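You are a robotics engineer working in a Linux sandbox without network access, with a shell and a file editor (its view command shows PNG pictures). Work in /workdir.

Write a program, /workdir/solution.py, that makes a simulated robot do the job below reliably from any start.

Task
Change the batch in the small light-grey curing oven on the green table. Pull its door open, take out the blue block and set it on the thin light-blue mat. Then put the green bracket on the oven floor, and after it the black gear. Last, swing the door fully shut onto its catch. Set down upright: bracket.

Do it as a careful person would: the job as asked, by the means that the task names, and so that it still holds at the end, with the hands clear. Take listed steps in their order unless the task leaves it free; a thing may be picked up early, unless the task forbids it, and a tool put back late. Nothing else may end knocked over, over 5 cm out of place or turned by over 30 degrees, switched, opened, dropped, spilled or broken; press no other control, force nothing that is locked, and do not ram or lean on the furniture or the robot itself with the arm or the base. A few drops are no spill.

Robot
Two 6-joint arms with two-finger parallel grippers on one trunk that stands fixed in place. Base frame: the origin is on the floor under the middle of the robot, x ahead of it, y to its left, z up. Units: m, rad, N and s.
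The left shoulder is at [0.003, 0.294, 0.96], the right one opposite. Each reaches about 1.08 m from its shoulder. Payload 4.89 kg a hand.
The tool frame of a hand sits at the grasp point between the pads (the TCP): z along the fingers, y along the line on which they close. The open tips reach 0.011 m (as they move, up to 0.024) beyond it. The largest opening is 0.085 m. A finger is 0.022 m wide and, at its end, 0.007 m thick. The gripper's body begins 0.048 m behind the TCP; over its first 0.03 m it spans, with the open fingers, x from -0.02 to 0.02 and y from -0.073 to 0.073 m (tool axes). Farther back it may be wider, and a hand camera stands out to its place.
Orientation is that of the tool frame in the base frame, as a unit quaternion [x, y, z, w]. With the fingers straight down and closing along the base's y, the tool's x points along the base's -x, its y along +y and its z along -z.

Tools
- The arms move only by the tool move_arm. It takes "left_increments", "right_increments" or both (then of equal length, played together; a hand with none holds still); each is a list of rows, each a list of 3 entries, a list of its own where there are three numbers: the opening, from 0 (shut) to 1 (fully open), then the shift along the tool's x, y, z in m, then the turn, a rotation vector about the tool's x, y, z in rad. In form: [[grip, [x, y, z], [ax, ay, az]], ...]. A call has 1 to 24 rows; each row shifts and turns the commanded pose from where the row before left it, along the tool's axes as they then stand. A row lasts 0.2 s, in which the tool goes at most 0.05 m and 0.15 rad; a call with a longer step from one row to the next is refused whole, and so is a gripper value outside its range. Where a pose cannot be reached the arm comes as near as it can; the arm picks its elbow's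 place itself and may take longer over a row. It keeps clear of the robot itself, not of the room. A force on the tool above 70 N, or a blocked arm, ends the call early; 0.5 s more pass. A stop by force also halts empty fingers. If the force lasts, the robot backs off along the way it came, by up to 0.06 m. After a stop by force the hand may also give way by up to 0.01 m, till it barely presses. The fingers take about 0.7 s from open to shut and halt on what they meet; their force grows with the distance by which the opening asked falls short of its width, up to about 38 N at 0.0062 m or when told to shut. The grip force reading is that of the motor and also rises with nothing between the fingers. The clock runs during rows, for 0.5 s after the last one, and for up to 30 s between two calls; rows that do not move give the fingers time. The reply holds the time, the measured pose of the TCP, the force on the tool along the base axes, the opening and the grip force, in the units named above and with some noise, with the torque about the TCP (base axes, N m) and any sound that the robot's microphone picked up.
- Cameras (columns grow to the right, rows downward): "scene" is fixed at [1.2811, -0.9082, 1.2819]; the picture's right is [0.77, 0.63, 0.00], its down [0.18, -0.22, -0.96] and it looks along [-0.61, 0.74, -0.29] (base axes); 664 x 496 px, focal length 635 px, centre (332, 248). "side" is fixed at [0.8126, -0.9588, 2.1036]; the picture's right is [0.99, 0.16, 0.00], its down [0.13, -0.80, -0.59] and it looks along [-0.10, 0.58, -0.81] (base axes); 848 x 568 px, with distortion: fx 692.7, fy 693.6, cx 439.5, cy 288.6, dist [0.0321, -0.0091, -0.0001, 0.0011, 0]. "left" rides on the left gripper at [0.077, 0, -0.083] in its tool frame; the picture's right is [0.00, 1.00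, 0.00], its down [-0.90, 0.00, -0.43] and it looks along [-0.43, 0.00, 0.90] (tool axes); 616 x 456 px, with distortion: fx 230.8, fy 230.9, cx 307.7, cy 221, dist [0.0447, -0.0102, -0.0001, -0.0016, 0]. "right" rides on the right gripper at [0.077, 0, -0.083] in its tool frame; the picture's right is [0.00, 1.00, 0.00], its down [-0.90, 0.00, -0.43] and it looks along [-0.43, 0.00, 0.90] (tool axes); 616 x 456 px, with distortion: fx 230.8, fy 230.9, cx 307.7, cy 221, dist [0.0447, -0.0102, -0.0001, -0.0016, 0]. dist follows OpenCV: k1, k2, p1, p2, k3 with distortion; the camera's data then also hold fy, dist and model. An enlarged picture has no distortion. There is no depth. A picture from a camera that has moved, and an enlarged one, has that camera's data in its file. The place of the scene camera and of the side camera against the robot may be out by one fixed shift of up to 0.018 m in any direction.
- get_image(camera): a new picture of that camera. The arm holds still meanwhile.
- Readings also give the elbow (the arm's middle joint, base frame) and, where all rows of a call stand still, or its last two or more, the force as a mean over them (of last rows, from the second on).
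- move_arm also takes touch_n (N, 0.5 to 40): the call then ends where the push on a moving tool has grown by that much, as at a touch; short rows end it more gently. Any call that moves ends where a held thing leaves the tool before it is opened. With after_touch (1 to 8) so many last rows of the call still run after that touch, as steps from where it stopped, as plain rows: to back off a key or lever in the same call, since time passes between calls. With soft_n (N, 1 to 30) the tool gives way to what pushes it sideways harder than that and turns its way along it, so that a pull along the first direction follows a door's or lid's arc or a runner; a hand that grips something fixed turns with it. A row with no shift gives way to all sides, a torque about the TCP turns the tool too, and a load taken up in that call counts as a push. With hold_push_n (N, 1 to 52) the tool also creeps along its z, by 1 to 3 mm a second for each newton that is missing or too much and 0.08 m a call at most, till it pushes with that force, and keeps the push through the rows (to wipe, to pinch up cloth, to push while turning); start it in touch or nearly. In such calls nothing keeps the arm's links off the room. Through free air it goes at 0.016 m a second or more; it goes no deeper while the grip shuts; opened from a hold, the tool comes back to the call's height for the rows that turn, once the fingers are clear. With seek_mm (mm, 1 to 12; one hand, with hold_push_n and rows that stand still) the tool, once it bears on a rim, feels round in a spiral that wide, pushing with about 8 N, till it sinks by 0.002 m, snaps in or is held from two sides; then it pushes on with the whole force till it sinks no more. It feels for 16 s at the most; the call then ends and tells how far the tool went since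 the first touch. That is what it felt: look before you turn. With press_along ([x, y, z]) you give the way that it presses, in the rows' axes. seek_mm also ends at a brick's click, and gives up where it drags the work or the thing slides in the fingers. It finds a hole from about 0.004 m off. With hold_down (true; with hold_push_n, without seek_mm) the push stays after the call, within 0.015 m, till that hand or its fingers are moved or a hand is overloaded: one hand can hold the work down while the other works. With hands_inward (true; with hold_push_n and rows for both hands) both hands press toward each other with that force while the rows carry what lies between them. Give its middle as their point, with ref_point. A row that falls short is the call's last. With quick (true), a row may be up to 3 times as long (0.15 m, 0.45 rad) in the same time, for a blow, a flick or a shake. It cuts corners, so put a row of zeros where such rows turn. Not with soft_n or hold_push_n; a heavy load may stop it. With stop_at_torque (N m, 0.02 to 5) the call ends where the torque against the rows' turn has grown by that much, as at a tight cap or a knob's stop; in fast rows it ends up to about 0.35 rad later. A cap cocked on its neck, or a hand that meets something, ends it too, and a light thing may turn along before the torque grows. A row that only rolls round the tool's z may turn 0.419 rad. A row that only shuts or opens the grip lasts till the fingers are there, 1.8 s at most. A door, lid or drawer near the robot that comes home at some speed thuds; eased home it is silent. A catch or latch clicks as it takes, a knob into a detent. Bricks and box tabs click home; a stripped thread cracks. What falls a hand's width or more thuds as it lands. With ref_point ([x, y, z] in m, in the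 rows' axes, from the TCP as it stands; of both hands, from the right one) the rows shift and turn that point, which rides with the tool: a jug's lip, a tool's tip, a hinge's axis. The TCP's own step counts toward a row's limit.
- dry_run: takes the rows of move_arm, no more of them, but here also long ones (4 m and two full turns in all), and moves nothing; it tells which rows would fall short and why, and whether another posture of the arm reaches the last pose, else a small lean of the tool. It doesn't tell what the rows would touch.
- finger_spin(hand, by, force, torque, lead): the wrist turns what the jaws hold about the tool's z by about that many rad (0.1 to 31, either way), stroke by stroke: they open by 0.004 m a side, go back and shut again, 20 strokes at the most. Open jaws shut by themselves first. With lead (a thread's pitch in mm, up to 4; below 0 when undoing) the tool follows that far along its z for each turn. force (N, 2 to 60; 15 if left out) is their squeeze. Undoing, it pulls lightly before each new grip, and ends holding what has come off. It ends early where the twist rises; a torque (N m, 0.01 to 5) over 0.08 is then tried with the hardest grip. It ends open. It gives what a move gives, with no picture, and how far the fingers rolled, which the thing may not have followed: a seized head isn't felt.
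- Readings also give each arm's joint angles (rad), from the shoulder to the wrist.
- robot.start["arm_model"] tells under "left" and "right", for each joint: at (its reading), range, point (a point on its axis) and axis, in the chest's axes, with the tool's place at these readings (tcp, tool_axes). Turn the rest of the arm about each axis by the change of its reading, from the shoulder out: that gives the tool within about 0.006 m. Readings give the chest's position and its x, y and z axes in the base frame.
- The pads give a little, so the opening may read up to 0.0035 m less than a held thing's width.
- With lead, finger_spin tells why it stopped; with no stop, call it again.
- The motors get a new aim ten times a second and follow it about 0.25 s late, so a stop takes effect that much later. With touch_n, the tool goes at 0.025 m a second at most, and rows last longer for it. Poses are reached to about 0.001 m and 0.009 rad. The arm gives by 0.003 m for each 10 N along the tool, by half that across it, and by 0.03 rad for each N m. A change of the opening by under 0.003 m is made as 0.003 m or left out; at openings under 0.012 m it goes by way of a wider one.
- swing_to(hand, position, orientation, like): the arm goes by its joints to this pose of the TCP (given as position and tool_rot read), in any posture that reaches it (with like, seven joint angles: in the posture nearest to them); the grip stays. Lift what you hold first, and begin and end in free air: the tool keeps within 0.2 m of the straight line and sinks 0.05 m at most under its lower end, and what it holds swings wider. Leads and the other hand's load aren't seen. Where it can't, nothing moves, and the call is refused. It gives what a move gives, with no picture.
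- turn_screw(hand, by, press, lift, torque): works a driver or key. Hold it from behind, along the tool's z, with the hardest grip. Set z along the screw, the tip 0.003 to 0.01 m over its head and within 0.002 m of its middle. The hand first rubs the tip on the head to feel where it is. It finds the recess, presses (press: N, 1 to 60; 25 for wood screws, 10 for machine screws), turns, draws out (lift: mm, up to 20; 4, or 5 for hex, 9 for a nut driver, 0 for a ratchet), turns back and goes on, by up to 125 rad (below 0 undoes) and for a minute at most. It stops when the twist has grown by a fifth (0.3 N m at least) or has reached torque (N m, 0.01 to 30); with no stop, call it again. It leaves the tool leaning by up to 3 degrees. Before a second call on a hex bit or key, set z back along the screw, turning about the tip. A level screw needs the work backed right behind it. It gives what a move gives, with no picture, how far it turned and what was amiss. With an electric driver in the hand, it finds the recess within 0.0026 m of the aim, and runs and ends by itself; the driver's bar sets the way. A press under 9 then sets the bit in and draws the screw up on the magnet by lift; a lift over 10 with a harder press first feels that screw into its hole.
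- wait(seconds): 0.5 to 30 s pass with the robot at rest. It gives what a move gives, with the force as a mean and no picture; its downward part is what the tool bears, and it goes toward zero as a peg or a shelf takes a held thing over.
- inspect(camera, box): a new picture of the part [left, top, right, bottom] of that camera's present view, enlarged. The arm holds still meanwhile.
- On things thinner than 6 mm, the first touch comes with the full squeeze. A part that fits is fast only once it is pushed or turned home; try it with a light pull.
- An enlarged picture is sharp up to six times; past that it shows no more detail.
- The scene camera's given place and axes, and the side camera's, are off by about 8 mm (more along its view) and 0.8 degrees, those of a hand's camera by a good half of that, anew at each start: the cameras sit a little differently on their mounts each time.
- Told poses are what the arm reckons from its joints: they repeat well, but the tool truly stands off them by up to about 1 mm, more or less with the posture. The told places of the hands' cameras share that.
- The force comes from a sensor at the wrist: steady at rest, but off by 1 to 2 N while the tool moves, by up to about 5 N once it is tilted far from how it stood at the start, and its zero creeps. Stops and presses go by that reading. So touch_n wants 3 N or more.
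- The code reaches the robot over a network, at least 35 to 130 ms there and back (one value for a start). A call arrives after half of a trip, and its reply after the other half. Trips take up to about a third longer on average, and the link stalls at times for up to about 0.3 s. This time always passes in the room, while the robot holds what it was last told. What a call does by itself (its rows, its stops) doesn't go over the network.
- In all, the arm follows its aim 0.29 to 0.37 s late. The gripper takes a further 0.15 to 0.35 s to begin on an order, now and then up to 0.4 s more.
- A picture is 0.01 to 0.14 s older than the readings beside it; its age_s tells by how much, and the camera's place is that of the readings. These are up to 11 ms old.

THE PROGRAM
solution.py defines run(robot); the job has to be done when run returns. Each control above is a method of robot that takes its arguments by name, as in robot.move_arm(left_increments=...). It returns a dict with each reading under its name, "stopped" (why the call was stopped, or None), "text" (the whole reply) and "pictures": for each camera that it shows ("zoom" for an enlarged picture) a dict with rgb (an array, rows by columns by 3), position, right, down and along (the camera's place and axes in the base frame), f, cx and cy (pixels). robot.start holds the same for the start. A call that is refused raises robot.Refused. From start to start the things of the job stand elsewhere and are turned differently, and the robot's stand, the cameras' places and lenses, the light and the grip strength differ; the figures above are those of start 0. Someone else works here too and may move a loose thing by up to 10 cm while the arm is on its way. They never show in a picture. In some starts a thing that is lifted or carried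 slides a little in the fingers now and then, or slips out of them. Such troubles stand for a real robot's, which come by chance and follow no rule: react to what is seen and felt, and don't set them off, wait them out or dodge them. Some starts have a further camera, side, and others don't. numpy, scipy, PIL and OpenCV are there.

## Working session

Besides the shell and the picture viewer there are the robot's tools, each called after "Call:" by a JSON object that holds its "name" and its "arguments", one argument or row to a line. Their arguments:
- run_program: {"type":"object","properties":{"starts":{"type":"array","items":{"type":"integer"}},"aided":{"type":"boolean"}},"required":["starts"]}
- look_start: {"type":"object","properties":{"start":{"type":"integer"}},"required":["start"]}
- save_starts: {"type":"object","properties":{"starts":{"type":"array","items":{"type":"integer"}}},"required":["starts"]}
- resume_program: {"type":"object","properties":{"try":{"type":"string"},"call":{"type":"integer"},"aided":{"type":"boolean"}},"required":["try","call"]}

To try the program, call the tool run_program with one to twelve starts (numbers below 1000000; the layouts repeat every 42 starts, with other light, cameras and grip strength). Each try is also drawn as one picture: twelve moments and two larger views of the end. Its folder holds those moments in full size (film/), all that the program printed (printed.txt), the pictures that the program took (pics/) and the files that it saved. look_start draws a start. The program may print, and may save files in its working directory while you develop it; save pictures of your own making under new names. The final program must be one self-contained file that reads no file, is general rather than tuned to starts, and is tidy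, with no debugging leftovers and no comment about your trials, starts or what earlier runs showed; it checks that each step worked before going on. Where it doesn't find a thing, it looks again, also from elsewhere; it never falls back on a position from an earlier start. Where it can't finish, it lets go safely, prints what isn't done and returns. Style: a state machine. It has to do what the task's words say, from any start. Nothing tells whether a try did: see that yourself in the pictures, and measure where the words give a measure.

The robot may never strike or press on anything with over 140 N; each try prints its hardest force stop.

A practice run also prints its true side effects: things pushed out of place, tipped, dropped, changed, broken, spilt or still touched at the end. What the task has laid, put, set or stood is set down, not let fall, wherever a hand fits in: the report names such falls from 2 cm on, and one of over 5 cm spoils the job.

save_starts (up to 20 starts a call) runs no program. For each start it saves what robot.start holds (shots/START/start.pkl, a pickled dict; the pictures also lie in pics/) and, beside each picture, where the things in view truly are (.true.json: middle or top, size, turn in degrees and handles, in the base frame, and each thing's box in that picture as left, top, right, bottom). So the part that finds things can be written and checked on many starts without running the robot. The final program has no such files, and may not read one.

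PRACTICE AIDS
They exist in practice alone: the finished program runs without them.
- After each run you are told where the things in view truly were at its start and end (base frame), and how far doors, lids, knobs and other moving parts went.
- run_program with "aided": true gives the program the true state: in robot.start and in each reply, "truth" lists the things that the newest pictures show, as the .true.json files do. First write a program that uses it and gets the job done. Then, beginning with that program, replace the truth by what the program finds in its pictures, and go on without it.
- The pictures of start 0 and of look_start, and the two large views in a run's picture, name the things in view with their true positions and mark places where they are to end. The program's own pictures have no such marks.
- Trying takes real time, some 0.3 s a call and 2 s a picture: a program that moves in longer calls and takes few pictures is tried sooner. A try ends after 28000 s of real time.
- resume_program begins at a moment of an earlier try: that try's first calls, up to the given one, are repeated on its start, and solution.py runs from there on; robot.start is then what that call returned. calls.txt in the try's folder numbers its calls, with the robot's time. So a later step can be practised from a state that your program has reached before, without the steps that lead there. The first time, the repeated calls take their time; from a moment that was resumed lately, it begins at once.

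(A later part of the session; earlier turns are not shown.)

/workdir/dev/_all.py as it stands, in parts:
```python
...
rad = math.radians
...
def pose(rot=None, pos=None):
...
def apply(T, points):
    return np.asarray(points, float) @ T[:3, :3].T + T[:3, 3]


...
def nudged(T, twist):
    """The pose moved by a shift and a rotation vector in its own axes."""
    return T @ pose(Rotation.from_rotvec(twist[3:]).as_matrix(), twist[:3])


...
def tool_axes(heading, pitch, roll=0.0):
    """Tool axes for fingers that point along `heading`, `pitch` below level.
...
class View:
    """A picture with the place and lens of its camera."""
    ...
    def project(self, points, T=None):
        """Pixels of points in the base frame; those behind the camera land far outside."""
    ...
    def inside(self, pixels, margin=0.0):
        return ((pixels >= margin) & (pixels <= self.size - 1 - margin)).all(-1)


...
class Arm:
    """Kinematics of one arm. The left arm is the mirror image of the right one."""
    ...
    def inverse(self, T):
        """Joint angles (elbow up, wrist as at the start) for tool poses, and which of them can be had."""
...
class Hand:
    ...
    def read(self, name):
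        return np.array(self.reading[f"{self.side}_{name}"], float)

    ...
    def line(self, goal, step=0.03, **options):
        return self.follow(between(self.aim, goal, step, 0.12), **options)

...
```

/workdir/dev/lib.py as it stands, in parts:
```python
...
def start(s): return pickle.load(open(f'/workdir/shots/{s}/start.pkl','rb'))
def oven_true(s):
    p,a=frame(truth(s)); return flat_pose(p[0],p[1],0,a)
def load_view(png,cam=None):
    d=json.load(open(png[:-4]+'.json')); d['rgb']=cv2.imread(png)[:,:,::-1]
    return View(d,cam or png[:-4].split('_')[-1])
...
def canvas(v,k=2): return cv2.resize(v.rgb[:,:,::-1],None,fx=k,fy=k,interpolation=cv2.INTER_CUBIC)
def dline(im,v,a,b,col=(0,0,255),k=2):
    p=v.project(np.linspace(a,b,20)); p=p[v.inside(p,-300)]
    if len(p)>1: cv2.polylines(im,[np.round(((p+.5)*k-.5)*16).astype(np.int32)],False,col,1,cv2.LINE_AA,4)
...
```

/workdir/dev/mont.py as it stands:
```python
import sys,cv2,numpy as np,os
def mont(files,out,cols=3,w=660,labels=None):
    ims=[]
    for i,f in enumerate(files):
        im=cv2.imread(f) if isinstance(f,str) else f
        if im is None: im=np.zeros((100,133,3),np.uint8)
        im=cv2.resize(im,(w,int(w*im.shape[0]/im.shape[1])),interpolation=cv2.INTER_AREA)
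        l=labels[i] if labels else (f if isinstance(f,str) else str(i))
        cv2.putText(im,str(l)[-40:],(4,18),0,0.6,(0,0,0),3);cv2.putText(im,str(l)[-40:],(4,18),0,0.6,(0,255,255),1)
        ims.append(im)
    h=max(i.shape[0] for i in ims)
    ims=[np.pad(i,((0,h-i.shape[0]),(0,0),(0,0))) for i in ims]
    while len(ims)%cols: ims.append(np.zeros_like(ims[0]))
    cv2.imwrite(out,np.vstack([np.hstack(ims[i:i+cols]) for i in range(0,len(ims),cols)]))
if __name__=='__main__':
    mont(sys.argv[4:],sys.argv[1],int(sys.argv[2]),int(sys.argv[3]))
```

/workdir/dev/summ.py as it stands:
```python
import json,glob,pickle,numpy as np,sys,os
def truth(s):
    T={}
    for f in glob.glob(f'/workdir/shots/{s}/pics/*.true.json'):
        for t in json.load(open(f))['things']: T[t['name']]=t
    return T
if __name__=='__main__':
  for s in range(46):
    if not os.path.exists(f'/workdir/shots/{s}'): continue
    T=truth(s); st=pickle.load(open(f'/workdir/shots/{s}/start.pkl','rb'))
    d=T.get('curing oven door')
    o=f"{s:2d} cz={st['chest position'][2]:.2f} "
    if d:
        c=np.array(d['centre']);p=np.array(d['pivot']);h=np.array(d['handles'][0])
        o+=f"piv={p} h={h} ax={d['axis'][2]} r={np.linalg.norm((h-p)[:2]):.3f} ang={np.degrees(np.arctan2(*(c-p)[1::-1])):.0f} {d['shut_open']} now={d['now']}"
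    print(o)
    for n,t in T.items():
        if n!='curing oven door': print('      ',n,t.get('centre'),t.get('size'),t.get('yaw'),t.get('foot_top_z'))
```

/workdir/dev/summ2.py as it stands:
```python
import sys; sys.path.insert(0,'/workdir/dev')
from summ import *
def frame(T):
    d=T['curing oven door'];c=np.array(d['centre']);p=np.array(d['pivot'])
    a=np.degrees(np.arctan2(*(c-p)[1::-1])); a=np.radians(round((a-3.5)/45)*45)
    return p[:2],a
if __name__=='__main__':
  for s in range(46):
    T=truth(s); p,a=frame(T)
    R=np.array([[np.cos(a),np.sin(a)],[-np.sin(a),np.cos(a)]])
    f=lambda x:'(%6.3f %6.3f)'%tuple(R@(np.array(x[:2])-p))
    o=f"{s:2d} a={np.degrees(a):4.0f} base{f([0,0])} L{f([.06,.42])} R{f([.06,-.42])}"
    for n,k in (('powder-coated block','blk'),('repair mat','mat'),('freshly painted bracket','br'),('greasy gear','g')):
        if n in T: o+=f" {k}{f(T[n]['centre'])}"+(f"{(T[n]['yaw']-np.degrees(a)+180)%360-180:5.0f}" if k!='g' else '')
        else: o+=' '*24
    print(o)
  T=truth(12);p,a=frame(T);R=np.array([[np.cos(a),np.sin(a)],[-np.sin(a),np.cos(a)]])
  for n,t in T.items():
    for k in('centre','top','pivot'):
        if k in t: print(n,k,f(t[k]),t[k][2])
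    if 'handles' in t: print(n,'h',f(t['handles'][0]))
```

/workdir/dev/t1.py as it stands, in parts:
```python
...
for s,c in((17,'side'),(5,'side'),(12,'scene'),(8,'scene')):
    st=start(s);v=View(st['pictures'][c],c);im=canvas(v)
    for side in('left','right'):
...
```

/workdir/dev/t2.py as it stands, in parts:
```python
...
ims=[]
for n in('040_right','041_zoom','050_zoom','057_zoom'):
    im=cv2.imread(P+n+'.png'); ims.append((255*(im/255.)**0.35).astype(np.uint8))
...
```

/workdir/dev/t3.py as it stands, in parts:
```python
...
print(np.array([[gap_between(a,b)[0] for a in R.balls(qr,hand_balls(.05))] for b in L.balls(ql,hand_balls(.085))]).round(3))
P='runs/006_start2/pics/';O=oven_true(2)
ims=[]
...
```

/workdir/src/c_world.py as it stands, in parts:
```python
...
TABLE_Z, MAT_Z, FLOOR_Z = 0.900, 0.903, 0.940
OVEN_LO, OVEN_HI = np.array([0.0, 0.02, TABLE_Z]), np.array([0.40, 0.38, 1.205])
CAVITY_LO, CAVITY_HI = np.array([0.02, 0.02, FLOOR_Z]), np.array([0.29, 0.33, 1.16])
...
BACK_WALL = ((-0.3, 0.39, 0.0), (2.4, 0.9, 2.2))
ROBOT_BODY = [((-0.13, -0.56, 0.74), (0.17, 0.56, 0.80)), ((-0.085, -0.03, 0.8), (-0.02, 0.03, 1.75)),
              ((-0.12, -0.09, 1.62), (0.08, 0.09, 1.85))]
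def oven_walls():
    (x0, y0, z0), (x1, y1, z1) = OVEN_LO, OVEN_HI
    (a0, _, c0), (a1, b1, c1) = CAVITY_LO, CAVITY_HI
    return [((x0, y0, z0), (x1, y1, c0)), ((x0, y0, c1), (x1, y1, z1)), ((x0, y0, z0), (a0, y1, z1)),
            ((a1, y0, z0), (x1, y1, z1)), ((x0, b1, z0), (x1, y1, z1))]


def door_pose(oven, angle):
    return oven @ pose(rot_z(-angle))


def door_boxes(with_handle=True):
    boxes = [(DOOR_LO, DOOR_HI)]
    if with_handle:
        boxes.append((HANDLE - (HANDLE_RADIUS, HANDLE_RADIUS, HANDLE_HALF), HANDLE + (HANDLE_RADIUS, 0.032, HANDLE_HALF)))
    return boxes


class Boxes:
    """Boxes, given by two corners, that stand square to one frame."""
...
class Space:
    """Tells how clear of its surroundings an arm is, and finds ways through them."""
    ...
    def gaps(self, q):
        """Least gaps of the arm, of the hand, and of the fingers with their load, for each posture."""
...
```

View /workdir/dev/m1.png

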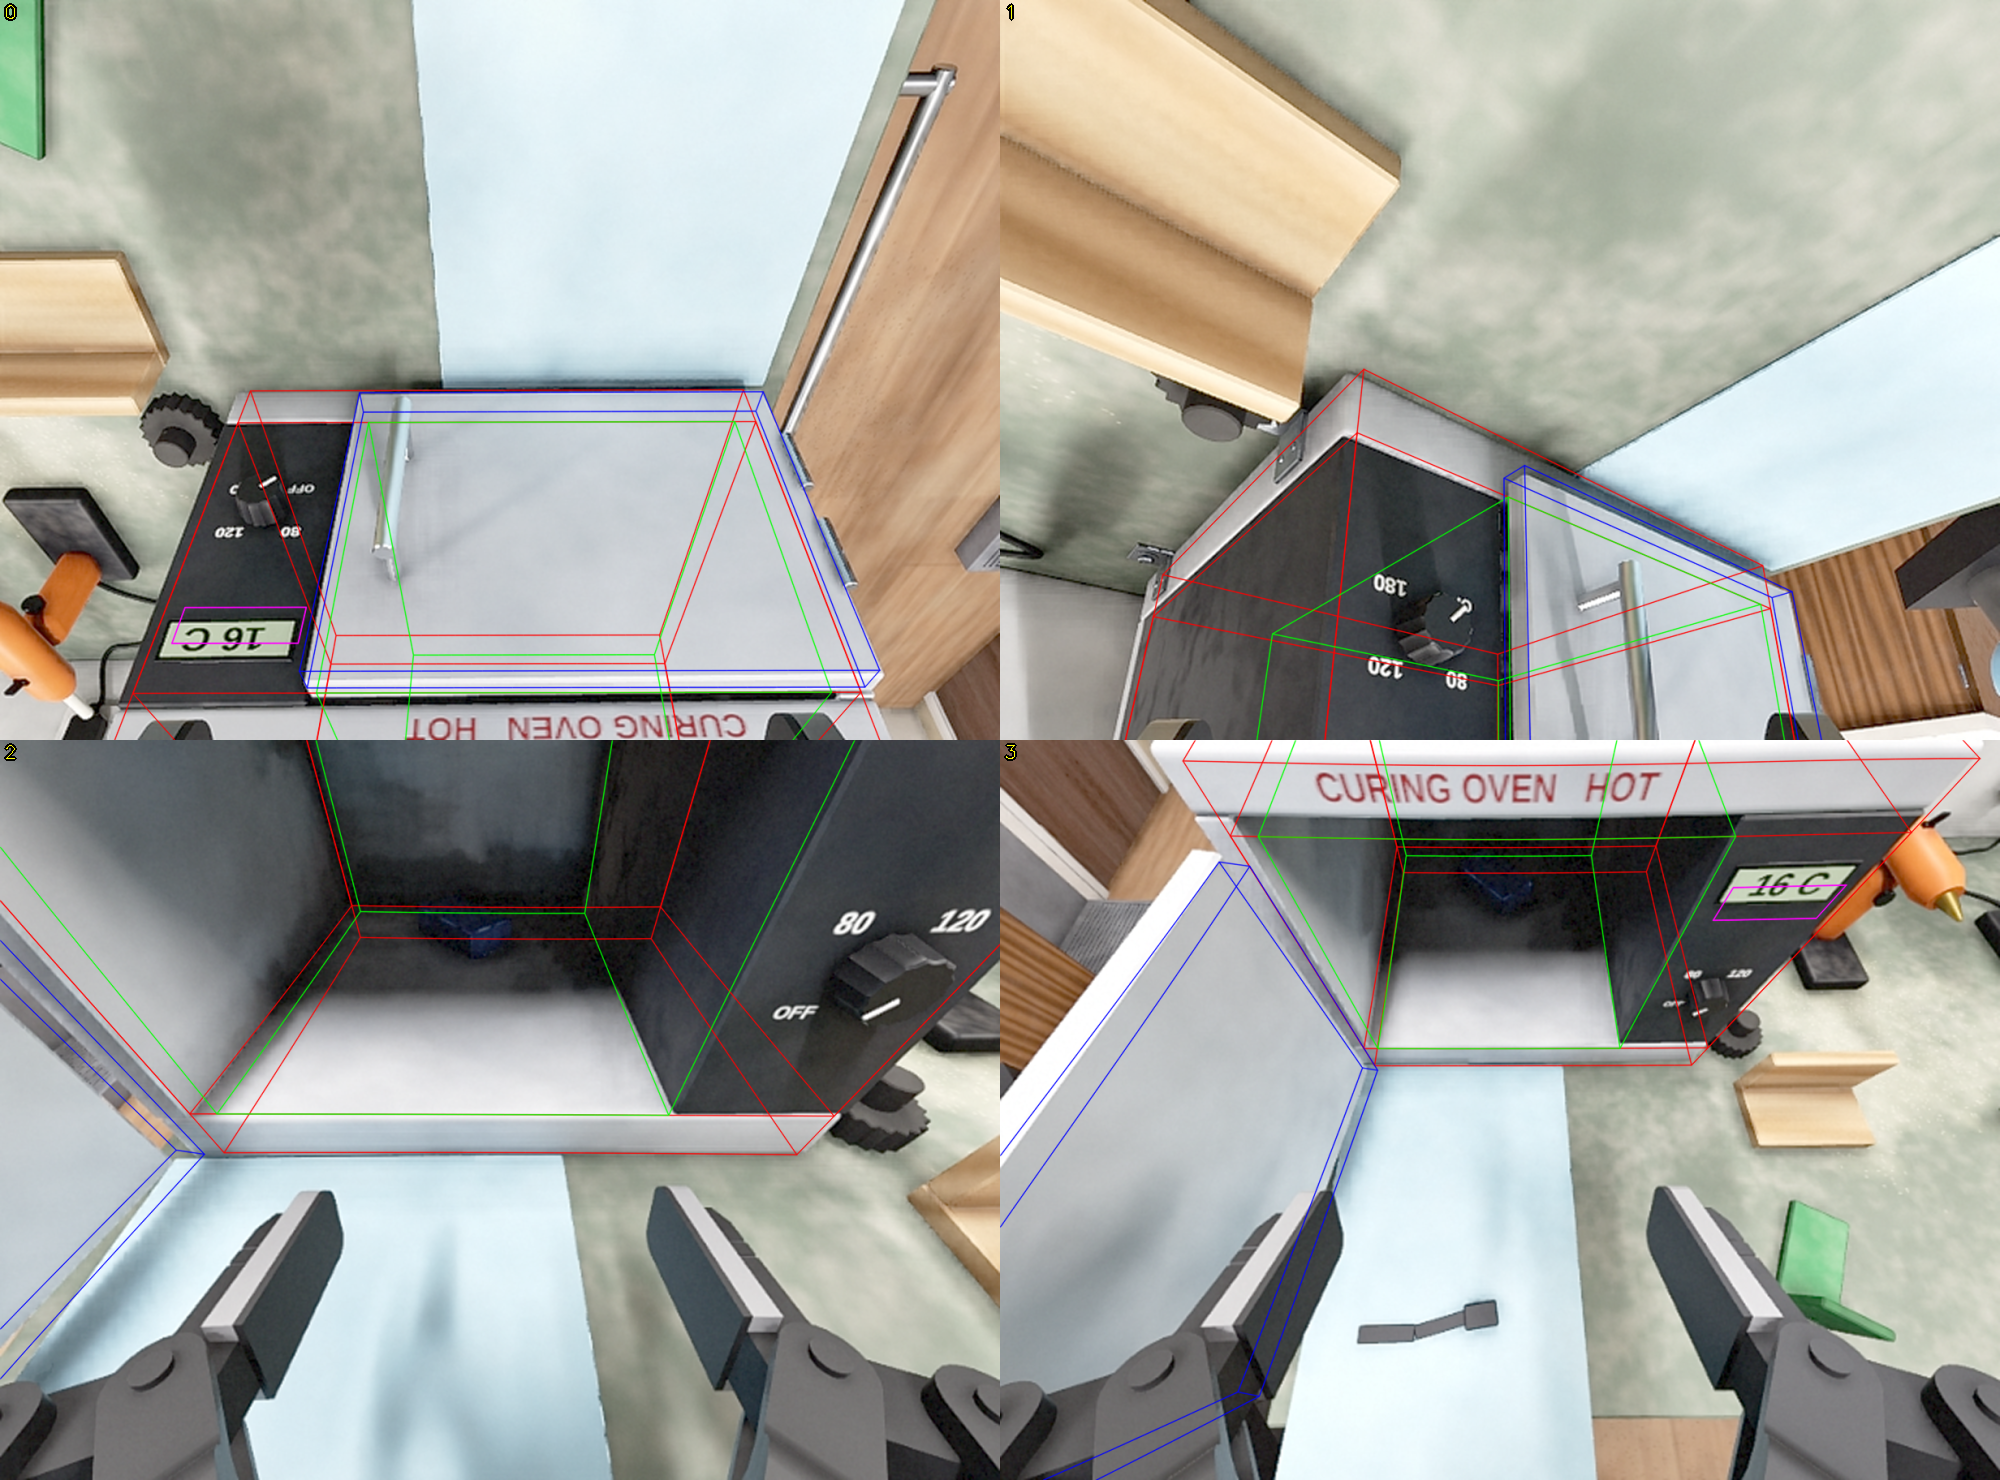

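```bash
cd /workdir; cat > dev/measure.py <<'E'
from lib import *
import itertools
PAR=dict(x0=-0.002,x1=0.400,xc0=0.010,xc1=0.299,y0=0.02,y1=0.38,zf=0.94,zc=1.18,zt=1.21,ov=0.003,dx0=0.0,dx1=0.303,dy0=0.0,dy1=0.018,dz0=0.93,dz1=1.172,sx0=0.317,sx1=0.389,sz0=1.122,sz1=1.148,sy=0.017,yb=0.37,bx1=0.403,by0=0.02,ty0=0.02,tx0=-0.004)
def edges(p,ang,eye):
    g=type('g',(),p);E=[]
    def e(a,b,s,door=False,tag=''): E.append((np.array(a,float),np.array(b,float),np.array(s,float),door,tag))
    Z=(0,0,0)
    e((g.xc1+.008,g.y0,g.zf),(g.x1,g.y0,g.zf),(0,0,-1),tag='panel foot')
    e((g.x1,g.y0,g.zf),(g.x1,g.y1,g.zf),(0,0,-1),tag='side foot')
    e((g.xc1+.008,g.ty0,g.zc),(g.x1,g.ty0,g.zc),(0,0,1),tag='panel head')
    if eye[0]>g.x1+.03: e((g.x1+g.ov,g.y0,g.zc),(g.x1+g.ov,g.y1,g.zc),(0,0,1),tag='side head')
    if eye[0]<g.x1-.01: e((g.x1,g.y0,g.zf),(g.x1,g.y0,g.zc),(1,0,0),tag='panel right')
    else: e((g.x1,g.y1,g.zf),(g.x1,g.y1,g.zc),(0,1,0),tag='side back')
    e((g.sx0,g.sy,g.sz0),(g.sx1,g.sy,g.sz0),(0,0,1),tag='disp');e((g.sx0,g.sy,g.sz1),(g.sx1,g.sy,g.sz1),(0,0,-1),tag='disp')
    e((g.sx0,g.sy,g.sz0),(g.sx0,g.sy,g.sz1),(1,0,0),tag='disp');e((g.sx1,g.sy,g.sz0),(g.sx1,g.sy,g.sz1),(-1,0,0),tag='disp')
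    if eye[2]>g.zt+.03:
        e((g.tx0,g.y1+g.ov,g.zt),(g.x1+g.ov,g.y1+g.ov,g.zt),(0,-1,0),tag='top back')
        if eye[0]>g.tx0: e((g.tx0,g.y0,g.zt),(g.tx0,g.y1,g.zt),(1,0,0),tag='top left')
        if eye[0]<g.x1: e((g.x1+g.ov,g.y0,g.zt),(g.x1+g.ov,g.y1,g.zt),(-1,0,0),tag='top right')
        e((g.tx0,g.ty0,g.zt),(g.x1,g.ty0,g.zt),(0,0,1),tag='top front')
    e((g.xc1+.02,g.by0,.9),(g.x1,g.by0,.9),Z,tag='base front')
    if ang==0:
        y=g.dy0 if eye[0]<g.dx1 else g.dy1
        e((g.dx1,y,g.dz0+.015),(g.dx1,y,g.dz1),(-1,0,0),tag='door right')
        e((g.dx0,g.dy0,g.dz0),(g.dx1,g.dy0,g.dz0),(0,0,1),tag='door foot')
        if eye[2]>g.dz1: e((g.dx0+.02,g.dy1,g.dz1),(g.dx1,g.dy1,g.dz1),(0,-1,0),tag='door head')
        if eye[0]>0: e((g.dx0,g.dy0,g.dz0),(g.dx0,g.dy0,g.dz1),Z,tag='door left')
    else:
        e((g.xc0+.01,g.ty0,g.zc),(g.xc1,g.ty0,g.zc),(0,0,1),tag='lintel')
        e((g.xc1,g.y0,g.zf),(g.xc1,g.y0+.1,g.zf),(-1,0,0),tag='floor right')
        e((g.xc0,g.y0,g.zf+.02),(g.xc0,g.y0,g.zc),Z,tag='jamb')
        e((g.xc0,g.y0,g.zf),(g.xc1,g.y0,g.zf),(0,0,1),tag='sill')
    return E
def samples(p,ang,eye,n=12):
    E=edges(p,ang,eye);t=np.linspace(.1,.9,n)[:,None]
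    return (np.vstack([a+t*(b-a) for a,b,*_ in E]),np.vstack([np.tile((b-a)/np.linalg.norm(b-a),(n,1)) for a,b,*_ in E]),np.vstack([np.tile(s,(n,1)) for a,b,s,*_ in E]),sum([[x[-1]]*n for x in E],[]))
def hidden(eye,P,boxes):
    d=P-eye;h=np.zeros(len(P),bool)
    for lo,hi in boxes:
        a=(np.array(lo)+.003-eye)/d;b=(np.array(hi)-.003-eye)/d
        t0=np.minimum(a,b).max(1);t1=np.maximum(a,b).min(1)
        h|=(t0<t1)&(t0<1)&(t1>0)
    return h
def meas(v,grey,P,D,Sd,reach):
    px=v.project(P);t=v.project(P+D*1e-3)-px;t/=np.linalg.norm(t,axis=1,keepdims=True)+1e-9
    n=t[:,::-1]*[1,-1];sg=np.sign(((v.project(P+Sd*1e-3)-px)*n).sum(1))
    off=np.arange(-reach,reach+.01,.5)
    pts=px[:,None,None]+off[None,:,None,None]*n[:,None,None]+np.array([-2,0,2.])[None,None,:,None]*t[:,None,None]
    prof=ndimage.map_coordinates(grey,[pts[...,1],pts[...,0]],order=1,mode='nearest').mean(-1)
    g=ndimage.gaussian_filter1d(prof,1.5,axis=1,order=1)*2
    g=np.where(sg[:,None]==0,np.abs(g),g*sg[:,None])
    k=np.clip((g*np.exp(-.5*(off/reach)**2)).argmax(1),1,len(off)-2);i=np.arange(len(P))
    a,b,c=g[i,k-1],g[i,k],g[i,k+1];sub=np.clip(.5*(a-c)/np.minimum(a-2*b+c,-1e-6),-1,1)
    return px+(off[k]+.5*sub)[:,None]*n,n,np.clip(b/25,0,1)*(b>6)*v.inside(px,4)
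if __name__=='__main__':
    V=[];P='runs/006_start2/pics/'
    for n in '005_right 006_zoom 009_right 010_zoom 014_zoom 019_right 000_right'.split(): V.append((load_view(P+n+'.png'),oven_true(2),0,'h2'))
    for n in '040_right 041_zoom 045_right 046_zoom 049_right 050_zoom 054_right 055_zoom'.split(): V.append((load_view(P+n+'.png'),oven_true(2),1,'h2'))
    for n,a in (('057_zoom',1),('056_scene',1)): V.append((load_view(P+n+'.png'),oven_true(2),a,'s2'))
    for n in ('001_zoom','002_zoom'): V.append((load_view('runs/005_start2/pics/'+n+'.png'),oven_true(2),0,'s2'))
    for s in (0,4,5,7,9,10,11,12,13,14,17,18):
        st=start(s)
        for c in('scene','side'):
            if c in st['pictures']: V.append((View(st['pictures'][c],c),oven_true(s),0,f'{c}{s}_'))
    cams=sorted({v[3] for v in V});keys=list(PAR);x=np.r_[[PAR[k] for k in keys],np.zeros(6*len(cams))];x0=x.copy()
    sig=np.r_[np.full(len(keys),.02),np.concatenate([[.003]*3+[.005]*3 if c=='h2' else [.008]*3+[.009]*3 for c in cams])]
    G=[cv2.cvtColor(v[0].rgb,cv2.COLOR_RGB2GRAY).astype(np.float32) for v in V]
    def cam(x,i): 
        j=len(keys)+6*cams.index(V[i][3]);return nudged(V[i][0].told,x[j:j+6])
    for it,reach in enumerate((.014,.01,.006,.004,.003,.003)):
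        p=dict(zip(keys,x));M=[]
        for i,(v,O,ang,c) in enumerate(V):
            v.T=cam(x,i);eye=apply(np.linalg.inv(O),v.T[:3,3]);Pp,D,Sd,tags=samples(p,ang,eye)
            W=apply(O,Pp);dep=np.median(np.linalg.norm(W-v.T[:3,3],axis=1))
            tg,n,w=meas(v,G[i],W,D@O[:3,:3].T,Sd@O[:3,:3].T,max(2.5,round(reach*v.f[0]/dep*(1 if c=='h2' else 1.3))))
            w*=~hidden(eye,Pp,[((0,.02,.9),(.4,.38,1.21))] +[((0,0,.93),(.303,.018,1.17))] if ang==0 else [((.3,.02,.9),(.4,.38,1.21)),((0,.02,1.18),(.4,.38,1.21))])
            M.append((eye,tg,n,w,tags))
        def res(x,split=False):
            p=dict(zip(keys,x));r=[]
            for i,(v,O,ang,c) in enumerate(V):
                eye,tg,n,w,_=M[i];Pp=samples(p,ang,eye)[0]
                d=((v.project(apply(O,Pp),cam(x,i))-tg)*n).sum(1)
                r.append(d if split else np.sign(d)*np.sqrt(np.log1p((d/(.7 if it>1 else 2))**2))*w)
            return r if split else np.concatenate(r+[(x-x0)/sig])
        x=optimize.least_squares(res,x,x_scale=sig,max_nfev=8).x
    print({k:round(float(a),4) for k,a in zip(keys,x)});print([(c,x[len(keys)+6*i:][:6].round(4)) for i,c in enumerate(cams)][:4])
    R=res(x,True);import collections;T=collections.defaultdict(list)
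    for (eye,tg,n,w,tags),d,vv in zip(M,R,V):
        for t,a,b in zip(tags,w,d):
            if a>.3: T[t,vv[3]=='h2'].append(b)
    for t in sorted(T): print(t,len(T[t]),np.median(np.abs(T[t])).round(2),end='; ')
    ims=[];p=dict(zip(keys,x))
    for i in (0,3,13,9):
        v,O,ang,c=V[i];v.T=cam(x,i);im=canvas(v)
        for a,b,*_ in edges(p,ang,M[i][0]): dline(im,v,apply(O,a),apply(O,b))
        ims.append(im)
    mont(ims,'dev/m1.png',2,1000)
    pickle.dump({c:x[len(keys)+6*i:][:6] for i,c in enumerate(cams)},open('dev/cams.pkl','wb'))
E
time python3 dev/measure.py
```

```text
{'x0': -0.002, 'x1': 0.3968, 'xc0': 0.0157, 'xc1': 0.2977, 'y0': 0.0221, 'y1': 0.3808, 'zf': 0.9404, 'zc': 1.1726, 'zt': 1.1975, 'ov': 0.001, 'dx0': -0.0001, 'dx1': 0.2956, 'dy0': 0.0046, 'dy1': 0.0179, 'dz0': 0.9306, 'dz1': 1.1681, 'sx0': 0.312, 'sx1': 0.3824, 'sz0': 1.1186, 'sz1': 1.141, 'sy': 0.0198, 'yb': 0.37, 'bx1': 0.403, 'by0': 0.0257, 'ty0': 0.0212, 'tx0': -0.0048}
[('h2', array([ 0.0009, -0.0035,  0.0145, -0.0065,  0.0069,  0.0118])), ('s2', array([-0.008 ,  0.015 ,  0.0198,  0.0027, -0.008 , -0.0079])), ('scene0_', array([-0.0077,  0.0084,  0.0014, -0.008 ,  0.0116, -0.0042])), ('scene10_', array([ 0.0005, -0.0005, -0.0038, -0.0026,  0.0004,  0.0084]))]
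('base front', False) 170 0.69; ('base front', True) 83 0.33; ('disp', False) 1202 0.12; ('disp', True) 288 0.12; ('door foot', False) 220 0.18; ('door foot', True) 77 0.21; ('door head', False) 268 0.09; ('door head', True) 24 0.14; ('door left', False) 196 0.33; ('door left', True) 39 0.45; ('door right', False) 58 0.1; ('floor right', False) 24 0.24; ('floor right', True) 96 0.23; ('jamb', False) 24 0.12; ('jamb', True) 57 0.15; ('lintel', False) 24 0.42; ('lintel', True) 24 0.88; ('panel foot', False) 297 0.12; ('panel foot', True) 164 0.24; ('panel head', False) 296 0.13; ('panel head', True) 49 0.26; ('panel right', False) 47 0.27; ('panel right', True) 73 0.22; ('side head', False) 221 0.11; ('side head', True) 5 0.87; ('sill', False) 24 2.13; ('sill', True) 96 1.61; ('top front', False) 301 0.15; ('top front', True) 20 0.31; 
real	1m50.031s
user	1m59.873s
sys	0m0.464s
```

View /workdir/dev/m1.png

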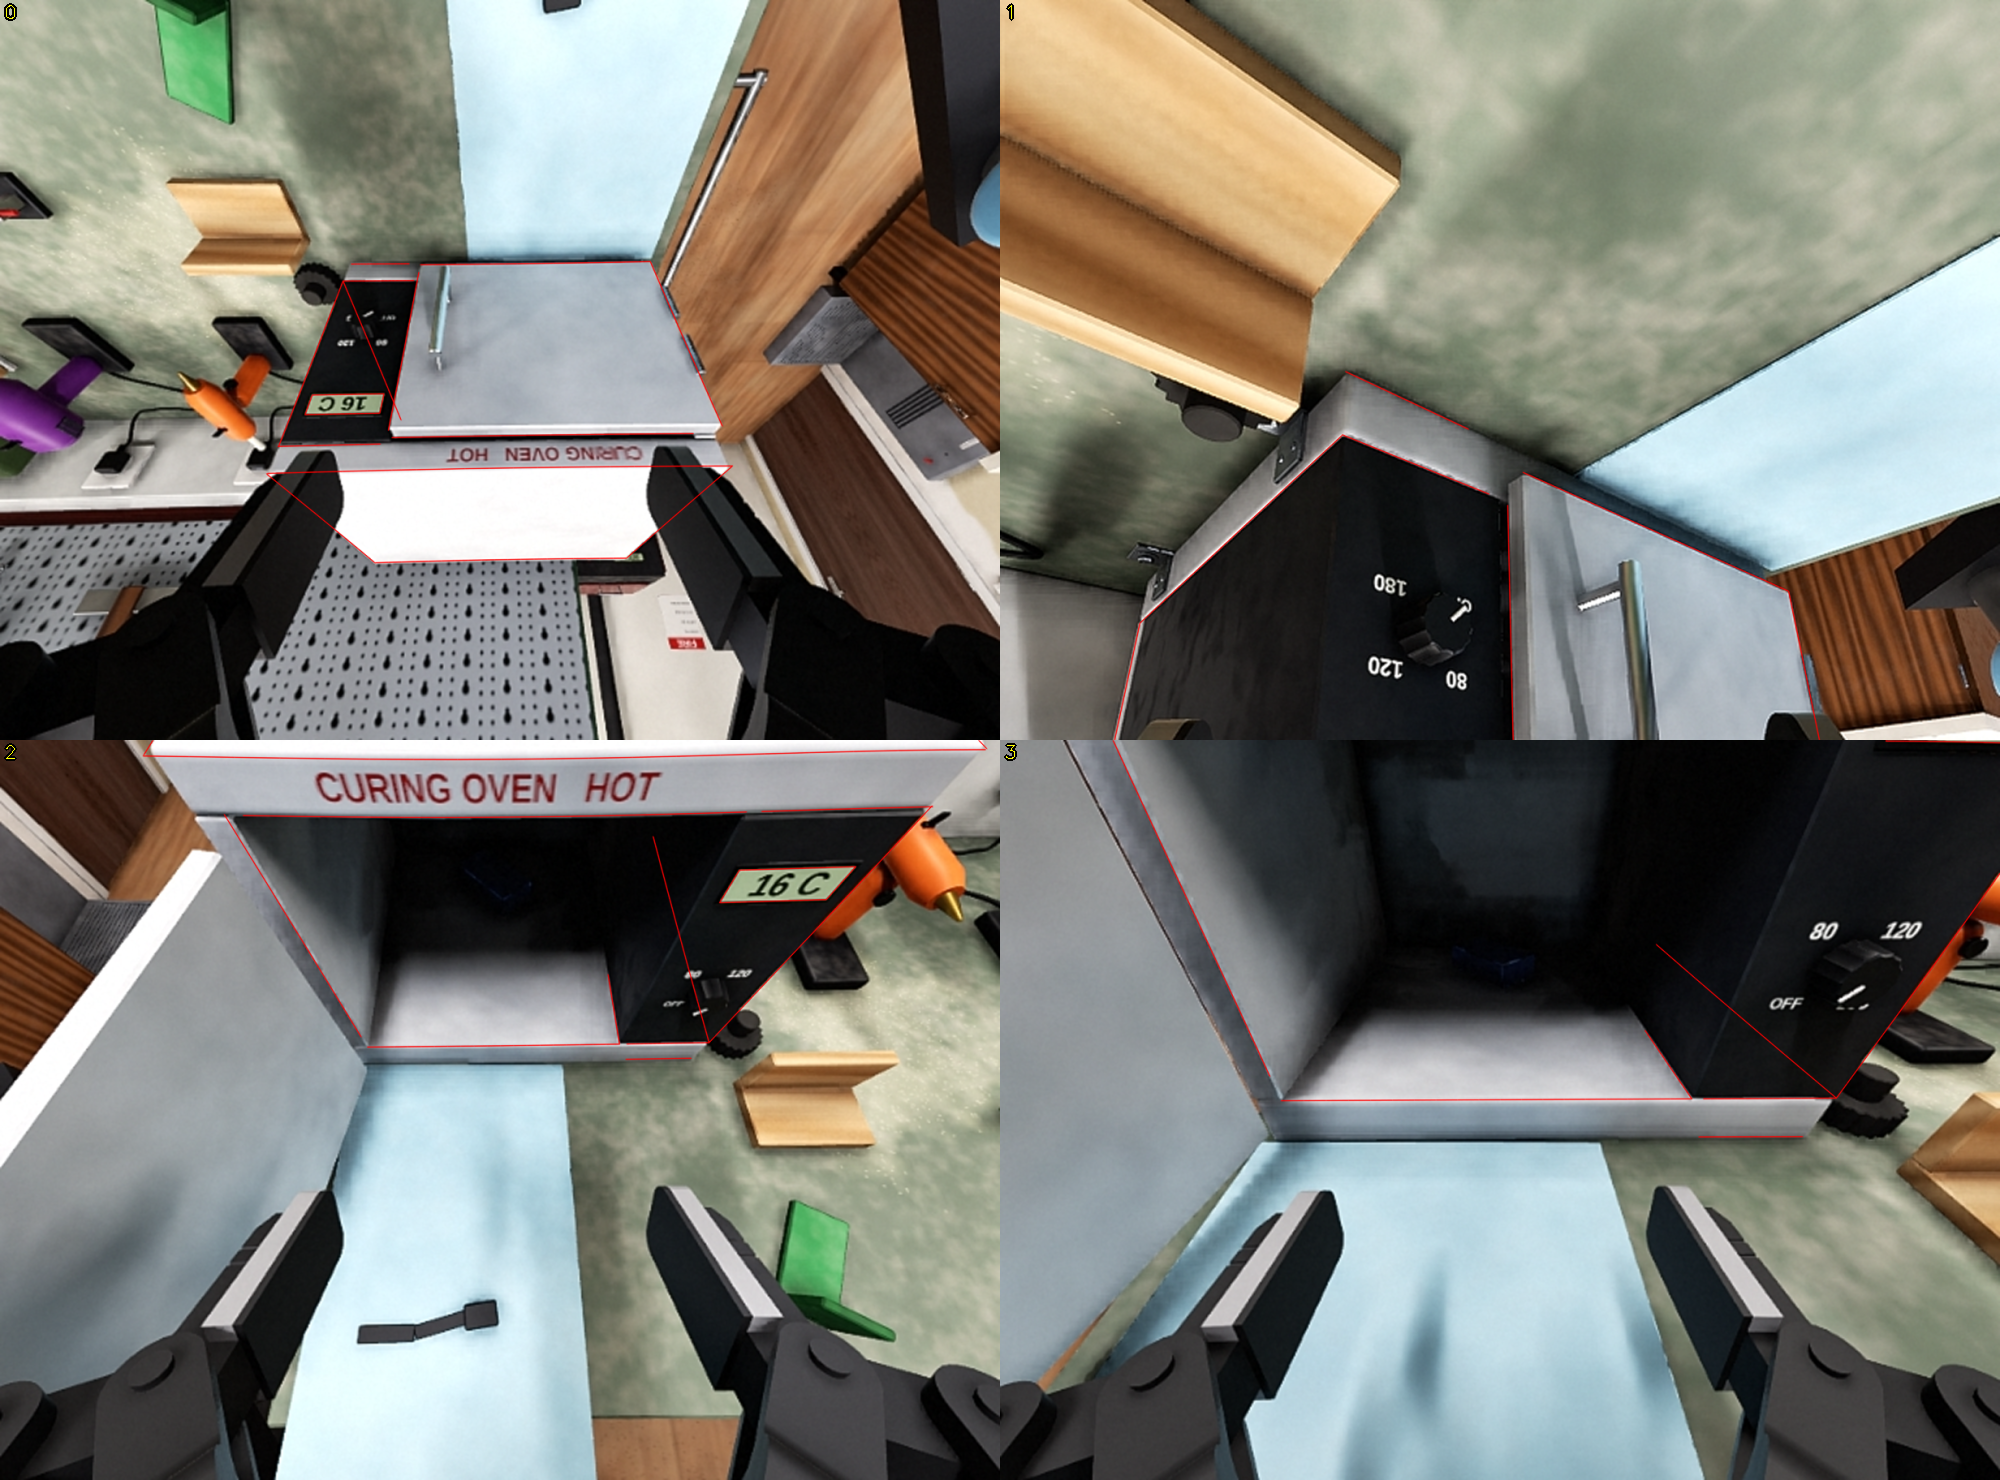

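```bash
cd /workdir; cat >> dev/lib.py <<'E'
def ortho(v,O,axis,val,ra,rb,res=0.001,gamma=1,grid=0.02):
    a=np.arange(ra[0],ra[1],res);b=np.arange(rb[1],rb[0],-res);A,B=np.meshgrid(a,b)
    P=np.insert(np.stack([A,B],-1),axis,val,axis=-1);p=v.project(apply(O,P)).astype(np.float32)
    im=cv2.remap(v.rgb[:,:,::-1],p[...,0],p[...,1],cv2.INTER_CUBIC);im=(255*(im/255.)**gamma).astype(np.uint8)
    o=im.copy()
    for x in np.arange(np.ceil(ra[0]/grid)*grid,ra[1],grid):
        i=int(round((x-ra[0])/res));cv2.line(o,(i,0),(i,len(b)),(0,0,255),1);cv2.putText(im,'%.2f'%x,(i+2,len(b)-5),0,.4,(0,0,255),1)
    for y in np.arange(np.ceil(rb[0]/grid)*grid,rb[1],grid):
        i=int(round((rb[1]-y)/res));cv2.line(o,(0,i),(len(a),i),(0,0,255),1);cv2.putText(im,'%.2f'%y,(2,i-2),0,.4,(0,0,255),1)
    return cv2.addWeighted(im,.7,o,.3,0)
E
cat > dev/t4.py <<'E'
from lib import *
C=pickle.load(open('dev/cams.pkl','rb'));P='runs/006_start2/pics/';O=oven_true(2)
def V(n,c='h2'):
    v=load_view(P+n+'.png');v.T=nudged(v.told,C[c]);return v
ims=[ortho(V('041_zoom'),O,2,.94,(-.04,.36),(0,.42),.0006,.35),ortho(V('050_zoom'),O,2,.94,(-.04,.36),(0,.42),.0006,.35),
 ortho(V('054_right'),O,2,.90,(-.15,.65),(-.45,.2),.0012,1,.05),ortho(V('005_right'),O,2,.90,(-.15,.95),(-.3,.6),.0016,1,.05),
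 ortho(V('010_zoom'),O,0,.257,(-.08,.04),(.96,1.08),.00018,.7,.01),ortho(V('014_zoom'),O,1,-.032,(.2,.32),(.96,1.08),.00018,.7,.01)]
mont(ims,'dev/m1.png',3,666)
E
python3 dev/t4.py
```

```text
(no output)
```

View /workdir/dev/m1.png

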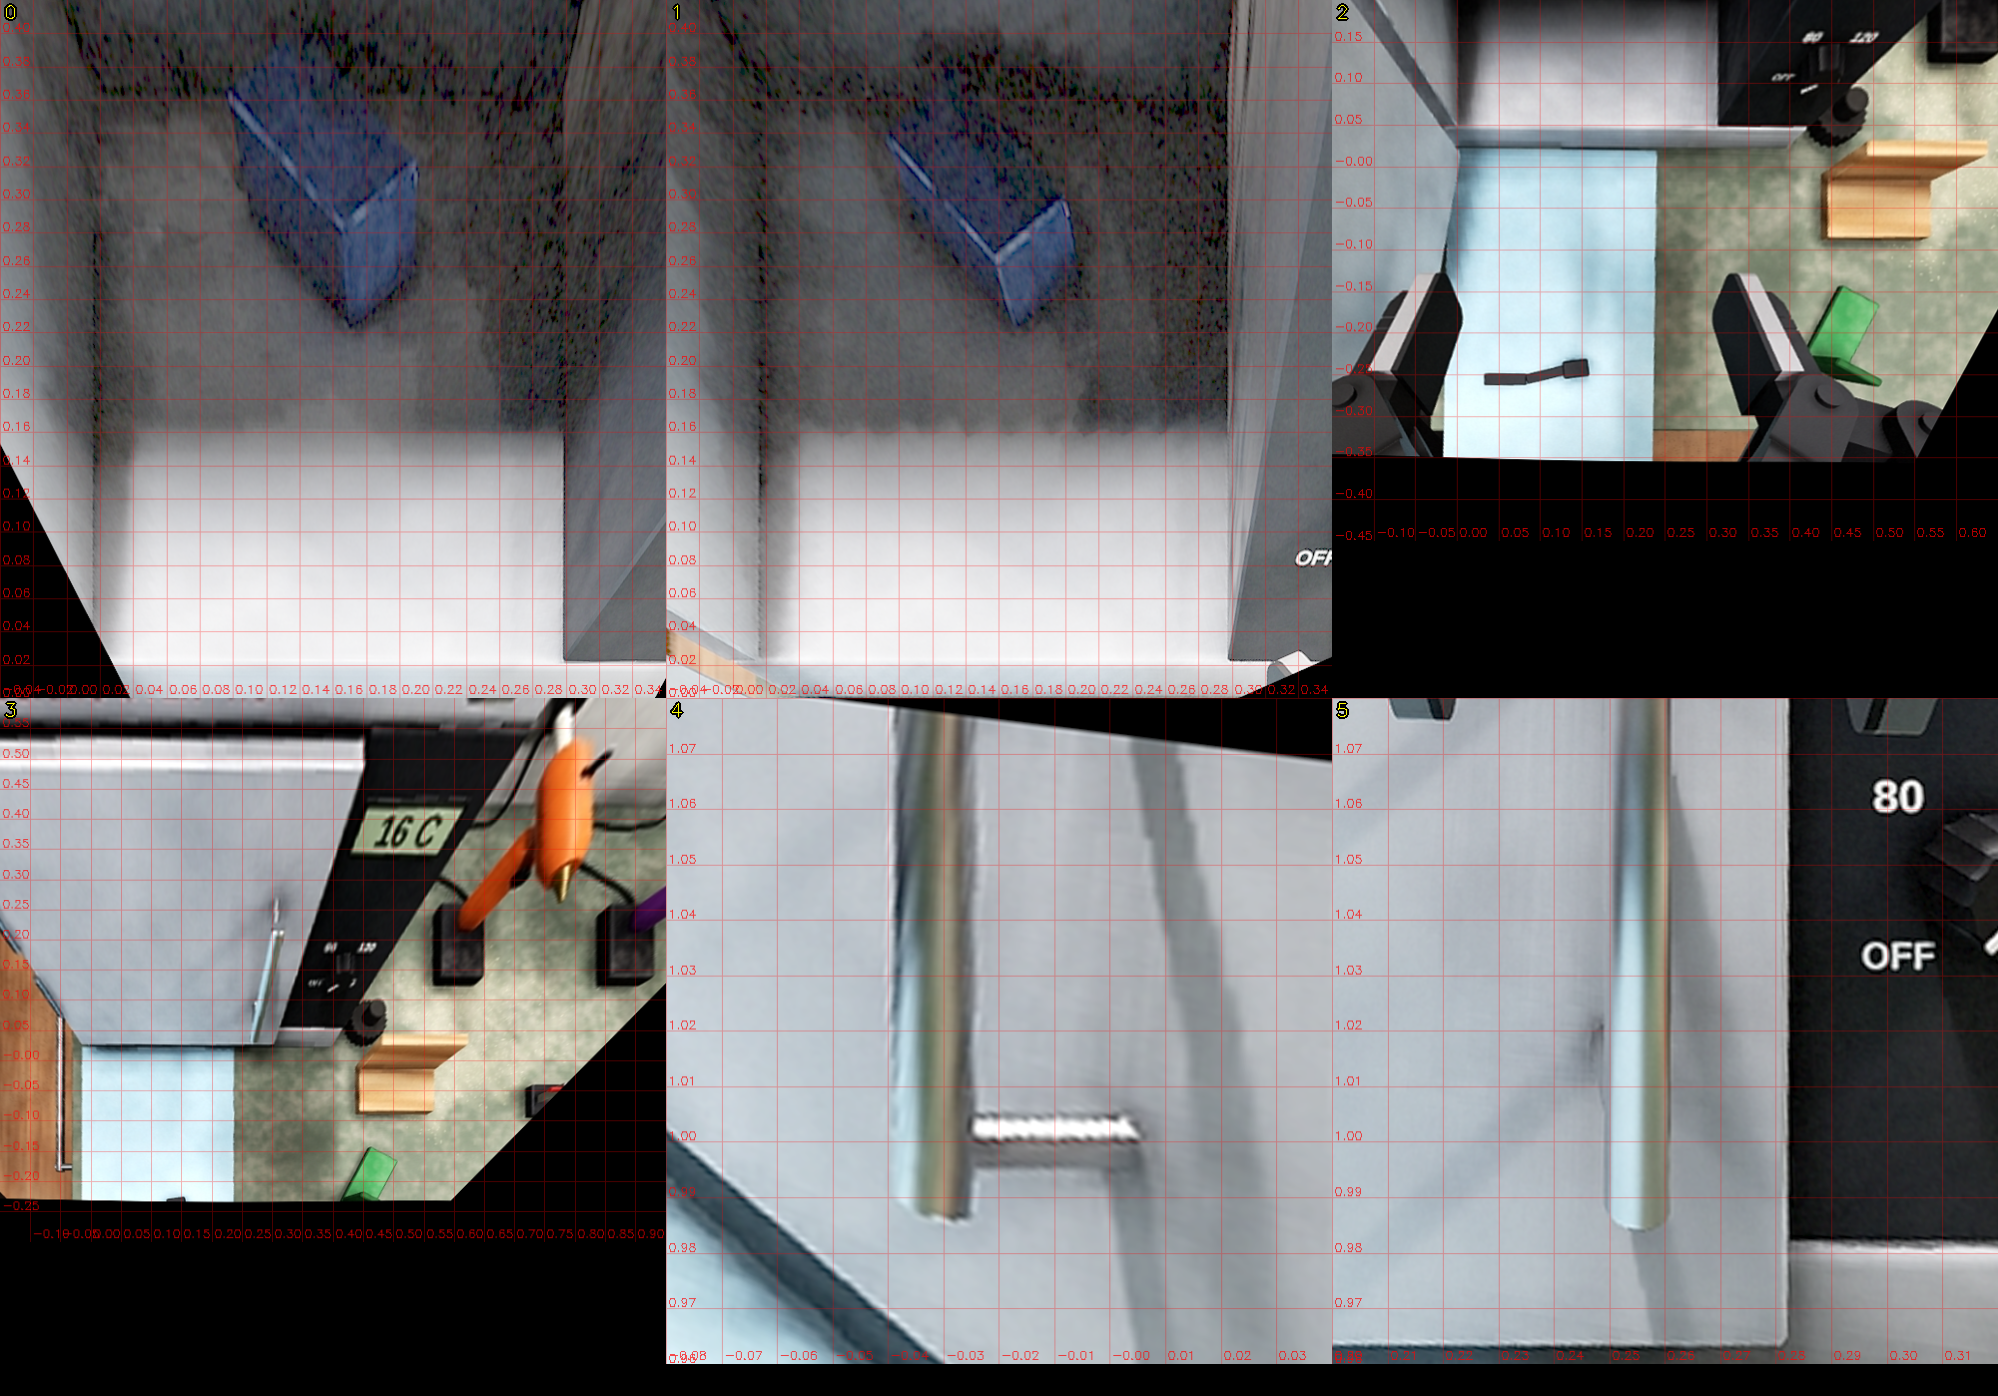

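```bash
cd /workdir; python3 - <<'E'
s=open('src/c_world.py').read()
a=s.index('OVEN_LO, OVEN_HI =');b=s.index('ROBOT_BODY')
s=s[:a]+'''OVEN_LO, OVEN_HI = np.array([-0.004, 0.021, TABLE_Z]), np.array([0.399, 0.382, 1.200])
CAVITY_LO, CAVITY_HI = np.array([0.018, 0.021, FLOOR_Z]), np.array([0.297, 0.358, 1.170])
DOOR_LO, DOOR_HI = np.array([-0.003, 0.003, 0.930]), np.array([0.298, 0.019, 1.168])
HANDLE = np.array([0.256, -0.032, 1.049])
HANDLE_RADIUS, HANDLE_HALF = 0.006, 0.063
DIAL = ((0.33, -0.002, 1.01), (0.37, 0.021, 1.05))
BENCH = ((-0.12, -0.32, 0.0), (2.4, 0.6, TABLE_Z))
BACK_WALL = ((-0.1, 0.41, 0.0), (2.4, 0.9, 2.2))
'''+s[b:]
open('src/c_world.py','w').write(s)
E
cat > dev/feas.py <<'E'
from lib import *
import itertools
def primary(s):
    st=start(s);O=oven_true(s);arms=[Arm(k,st) for k in('left','right')]
    return min(arms,key=lambda a:np.linalg.norm(apply(np.linalg.inv(O),a.base)[:2]-(0.16,-0.65))),O
def obst(O,ang=rad(100)):
    return [Boxes(O, oven_walls() + [DIAL, BENCH, BACK_WALL,((-.07,-.39,.9),(.38,.02,.905))]), Boxes(door_pose(O, ang), door_boxes()), Boxes(np.eye(4), ROBOT_BODY)]
def best(sp,O,x,y,yaw,deltas=(0,),offs=(0,.012,.024)):
    T=[];inf=[]
    for flip,d,p,s,roll in itertools.product((0,180),deltas,(22,26,30,35,40,47,55,65),offs,(0,-6,6,180)):
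        hd=rad(yaw+flip);
        if math.sin(hd+rad(d))<0.2 and p<60: continue
        p=rad(p);z=FLOOR_Z+.004+.0212*math.sin(p)+.011*math.cos(p)+(.004 if abs(roll)==6 else 0)
        c=np.array([x,y])-np.array([math.cos(hd),math.sin(hd)])*s
        T.append(O@pose(tool_axes(hd+rad(d),p,rad(roll)),(c[0],c[1],z)));inf.append((yaw+flip,d,round(math.degrees(p)),s,roll))
    q,ok=sp.arm.inverse(np.array(T))
    if not ok.any(): return -1,None
    g=sp.gaps(q[ok]);m=np.where(g[:,2]>0.001,g[:,:2].min(1),-.5);k=m.argmax()
    return m[k],[i for i,o in zip(inf,ok) if o][k]
if __name__=='__main__':
  for s in (2,37,8,7,3,21,32,14,36):
    a,O=primary(s);sp=Space(a,obst(O),.075)
    print('start',s,a.side,apply(np.linalg.inv(O),a.base)[:2].round(2))
    for y in (.27,.23,.19,.15,.11,.075):
        print('%.2f'%y,end=' ')
        for x in (.085,.16,.24):
            print(''.join((lambda m:'#' if m>.012 else '+' if m>.006 else '-' if m>0 else '.')(best(sp,O,x,y,yaw)[0]) for yaw in range(170,0,-10)),end=' | ')
        print()
E
time python3 dev/feas.py
```

```text
start 2 right [ 0.06 -0.67]
0.27 .....+#+......... | ......+##--...... | ................. | 
0.23 ....+##+......... | ......#####...... | ...........#-.... | 
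0.19 ....###+......... | ......#####...... | ...........##+... | 
0.15 ...-###+......... | .....+#####...... | ..........+##+... | 
0.11 ...####+......... | ....+#######..... | ..........+###... | 
0.07 ..#####+......... | ...-########-.... | .........-####-.. | 
start 37 right [-0.09 -0.77]
0.27 ................. | ................. | ................. | 
0.23 ......++......... | .......-+#-...... | ................. | 
0.19 ....+##+......... | ......####+...... | ..........+#+.... | 
0.15 ...-###+......... | .....+#####...... | ..........+##-... | 
0.11 ...####+......... | ....+######...... | ..........+##+... | 
0.07 ..#####+......... | ...-#######+..... | .........-####... | 
start 8 right [ 0.01 -0.87]
0.27 ................. | ................. | ................. | 
0.23 ................. | ................. | ................. | 
0.19 .....##+......... | ......#####...... | ...........#..... | 
0.15 ....###+......... | .....+#####...... | ..........+##.... | 
0.11 ...####+......... | ....+#######..... | ..........+###... | 
0.07 ..#####+......... | ...-########-.... | .........-####-.. | 
start 7 right [ 0.07 -0.53]
0.27 .....---......... | ......++--....... | ................. | 
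0.23 ....++++......... | ......####+...... | ..........+--.... | 
0.19 ....###+......... | ......#####...... | ..........+#+-... | 
0.15 ...-###+......... | .....+#####...... | ..........+##+... | 
0.11 ...####+......... | ....+######+..... | ..........+###... | 
0.07 ..#####+......... | ...-########-.... | .........-####-.. | 
start 3 left [ 0.05 -0.86]
0.27 ................. | ................. | ................. | 
0.23 ................. | ................. | ................. | 
0.19 ................. | ......#.......... | ................. | 
0.15 ....#............ | .....+#.......... | ................. | 
0.11 ...##-........... | ....+##-......... | ................. | 
0.07 ..###+........... | ...-###+......... | .........-....... | 
start 21 left [-0.05 -0.86]
0.27 ................. | ................. | ................. | 
0.23 ................. | ................. | ................. | 
0.19 ................. | ................. | ................. | 
0.15 ....#............ | .....+#.......... | ................. | 
0.11 ...##............ | ....+##.......... | ................. | 
0.07 ..###............ | ...-###.......... | ................. | 
start 32 left [ 0.3  -0.81]
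0.27 ................. | ......--......... | ................. | 
0.23 ....++........... | ......#+......... | ................. | 
0.19 ....##........... | ......##......... | ................. | 
0.15 ...-##........... | .....+##......... | ..........+...... | 
0.11 ...###-.......... | ....+###+........ | ..........+-..... | 
0.07 ..#####.......... | ...-#####........ | .........-#+..... | 
start 14 left [ 0.06 -0.63]
0.27 ....-............ | ......-.......... | ................. | 
0.23 ....-............ | ......#.......... | ................. | 
0.19 ....+............ | ......#.......... | ................. | 
0.15 ...-#............ | .....+#.......... | ................. | 
0.11 ...##-........... | ....+##-......... | ................. | 
0.07 ..###+........... | ...-###+......... | .........-....... | 
start 36 left [ 0.11 -0.68]
0.27 ....-............ | ......+.......... | ................. | 
0.23 ....-............ | ......#.......... | ................. | 
0.19 ....+............ | ......#.......... | ................. | 
0.15 ...-#-........... | .....+#-......... | ................. | 
0.11 ...##+........... | ....+##+......... | ................. | 
0.07 ..###+........... | ...-####......... | .........--...... | 
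real	0m6.324s
user	0m6.359s
sys	0m0.084s
```

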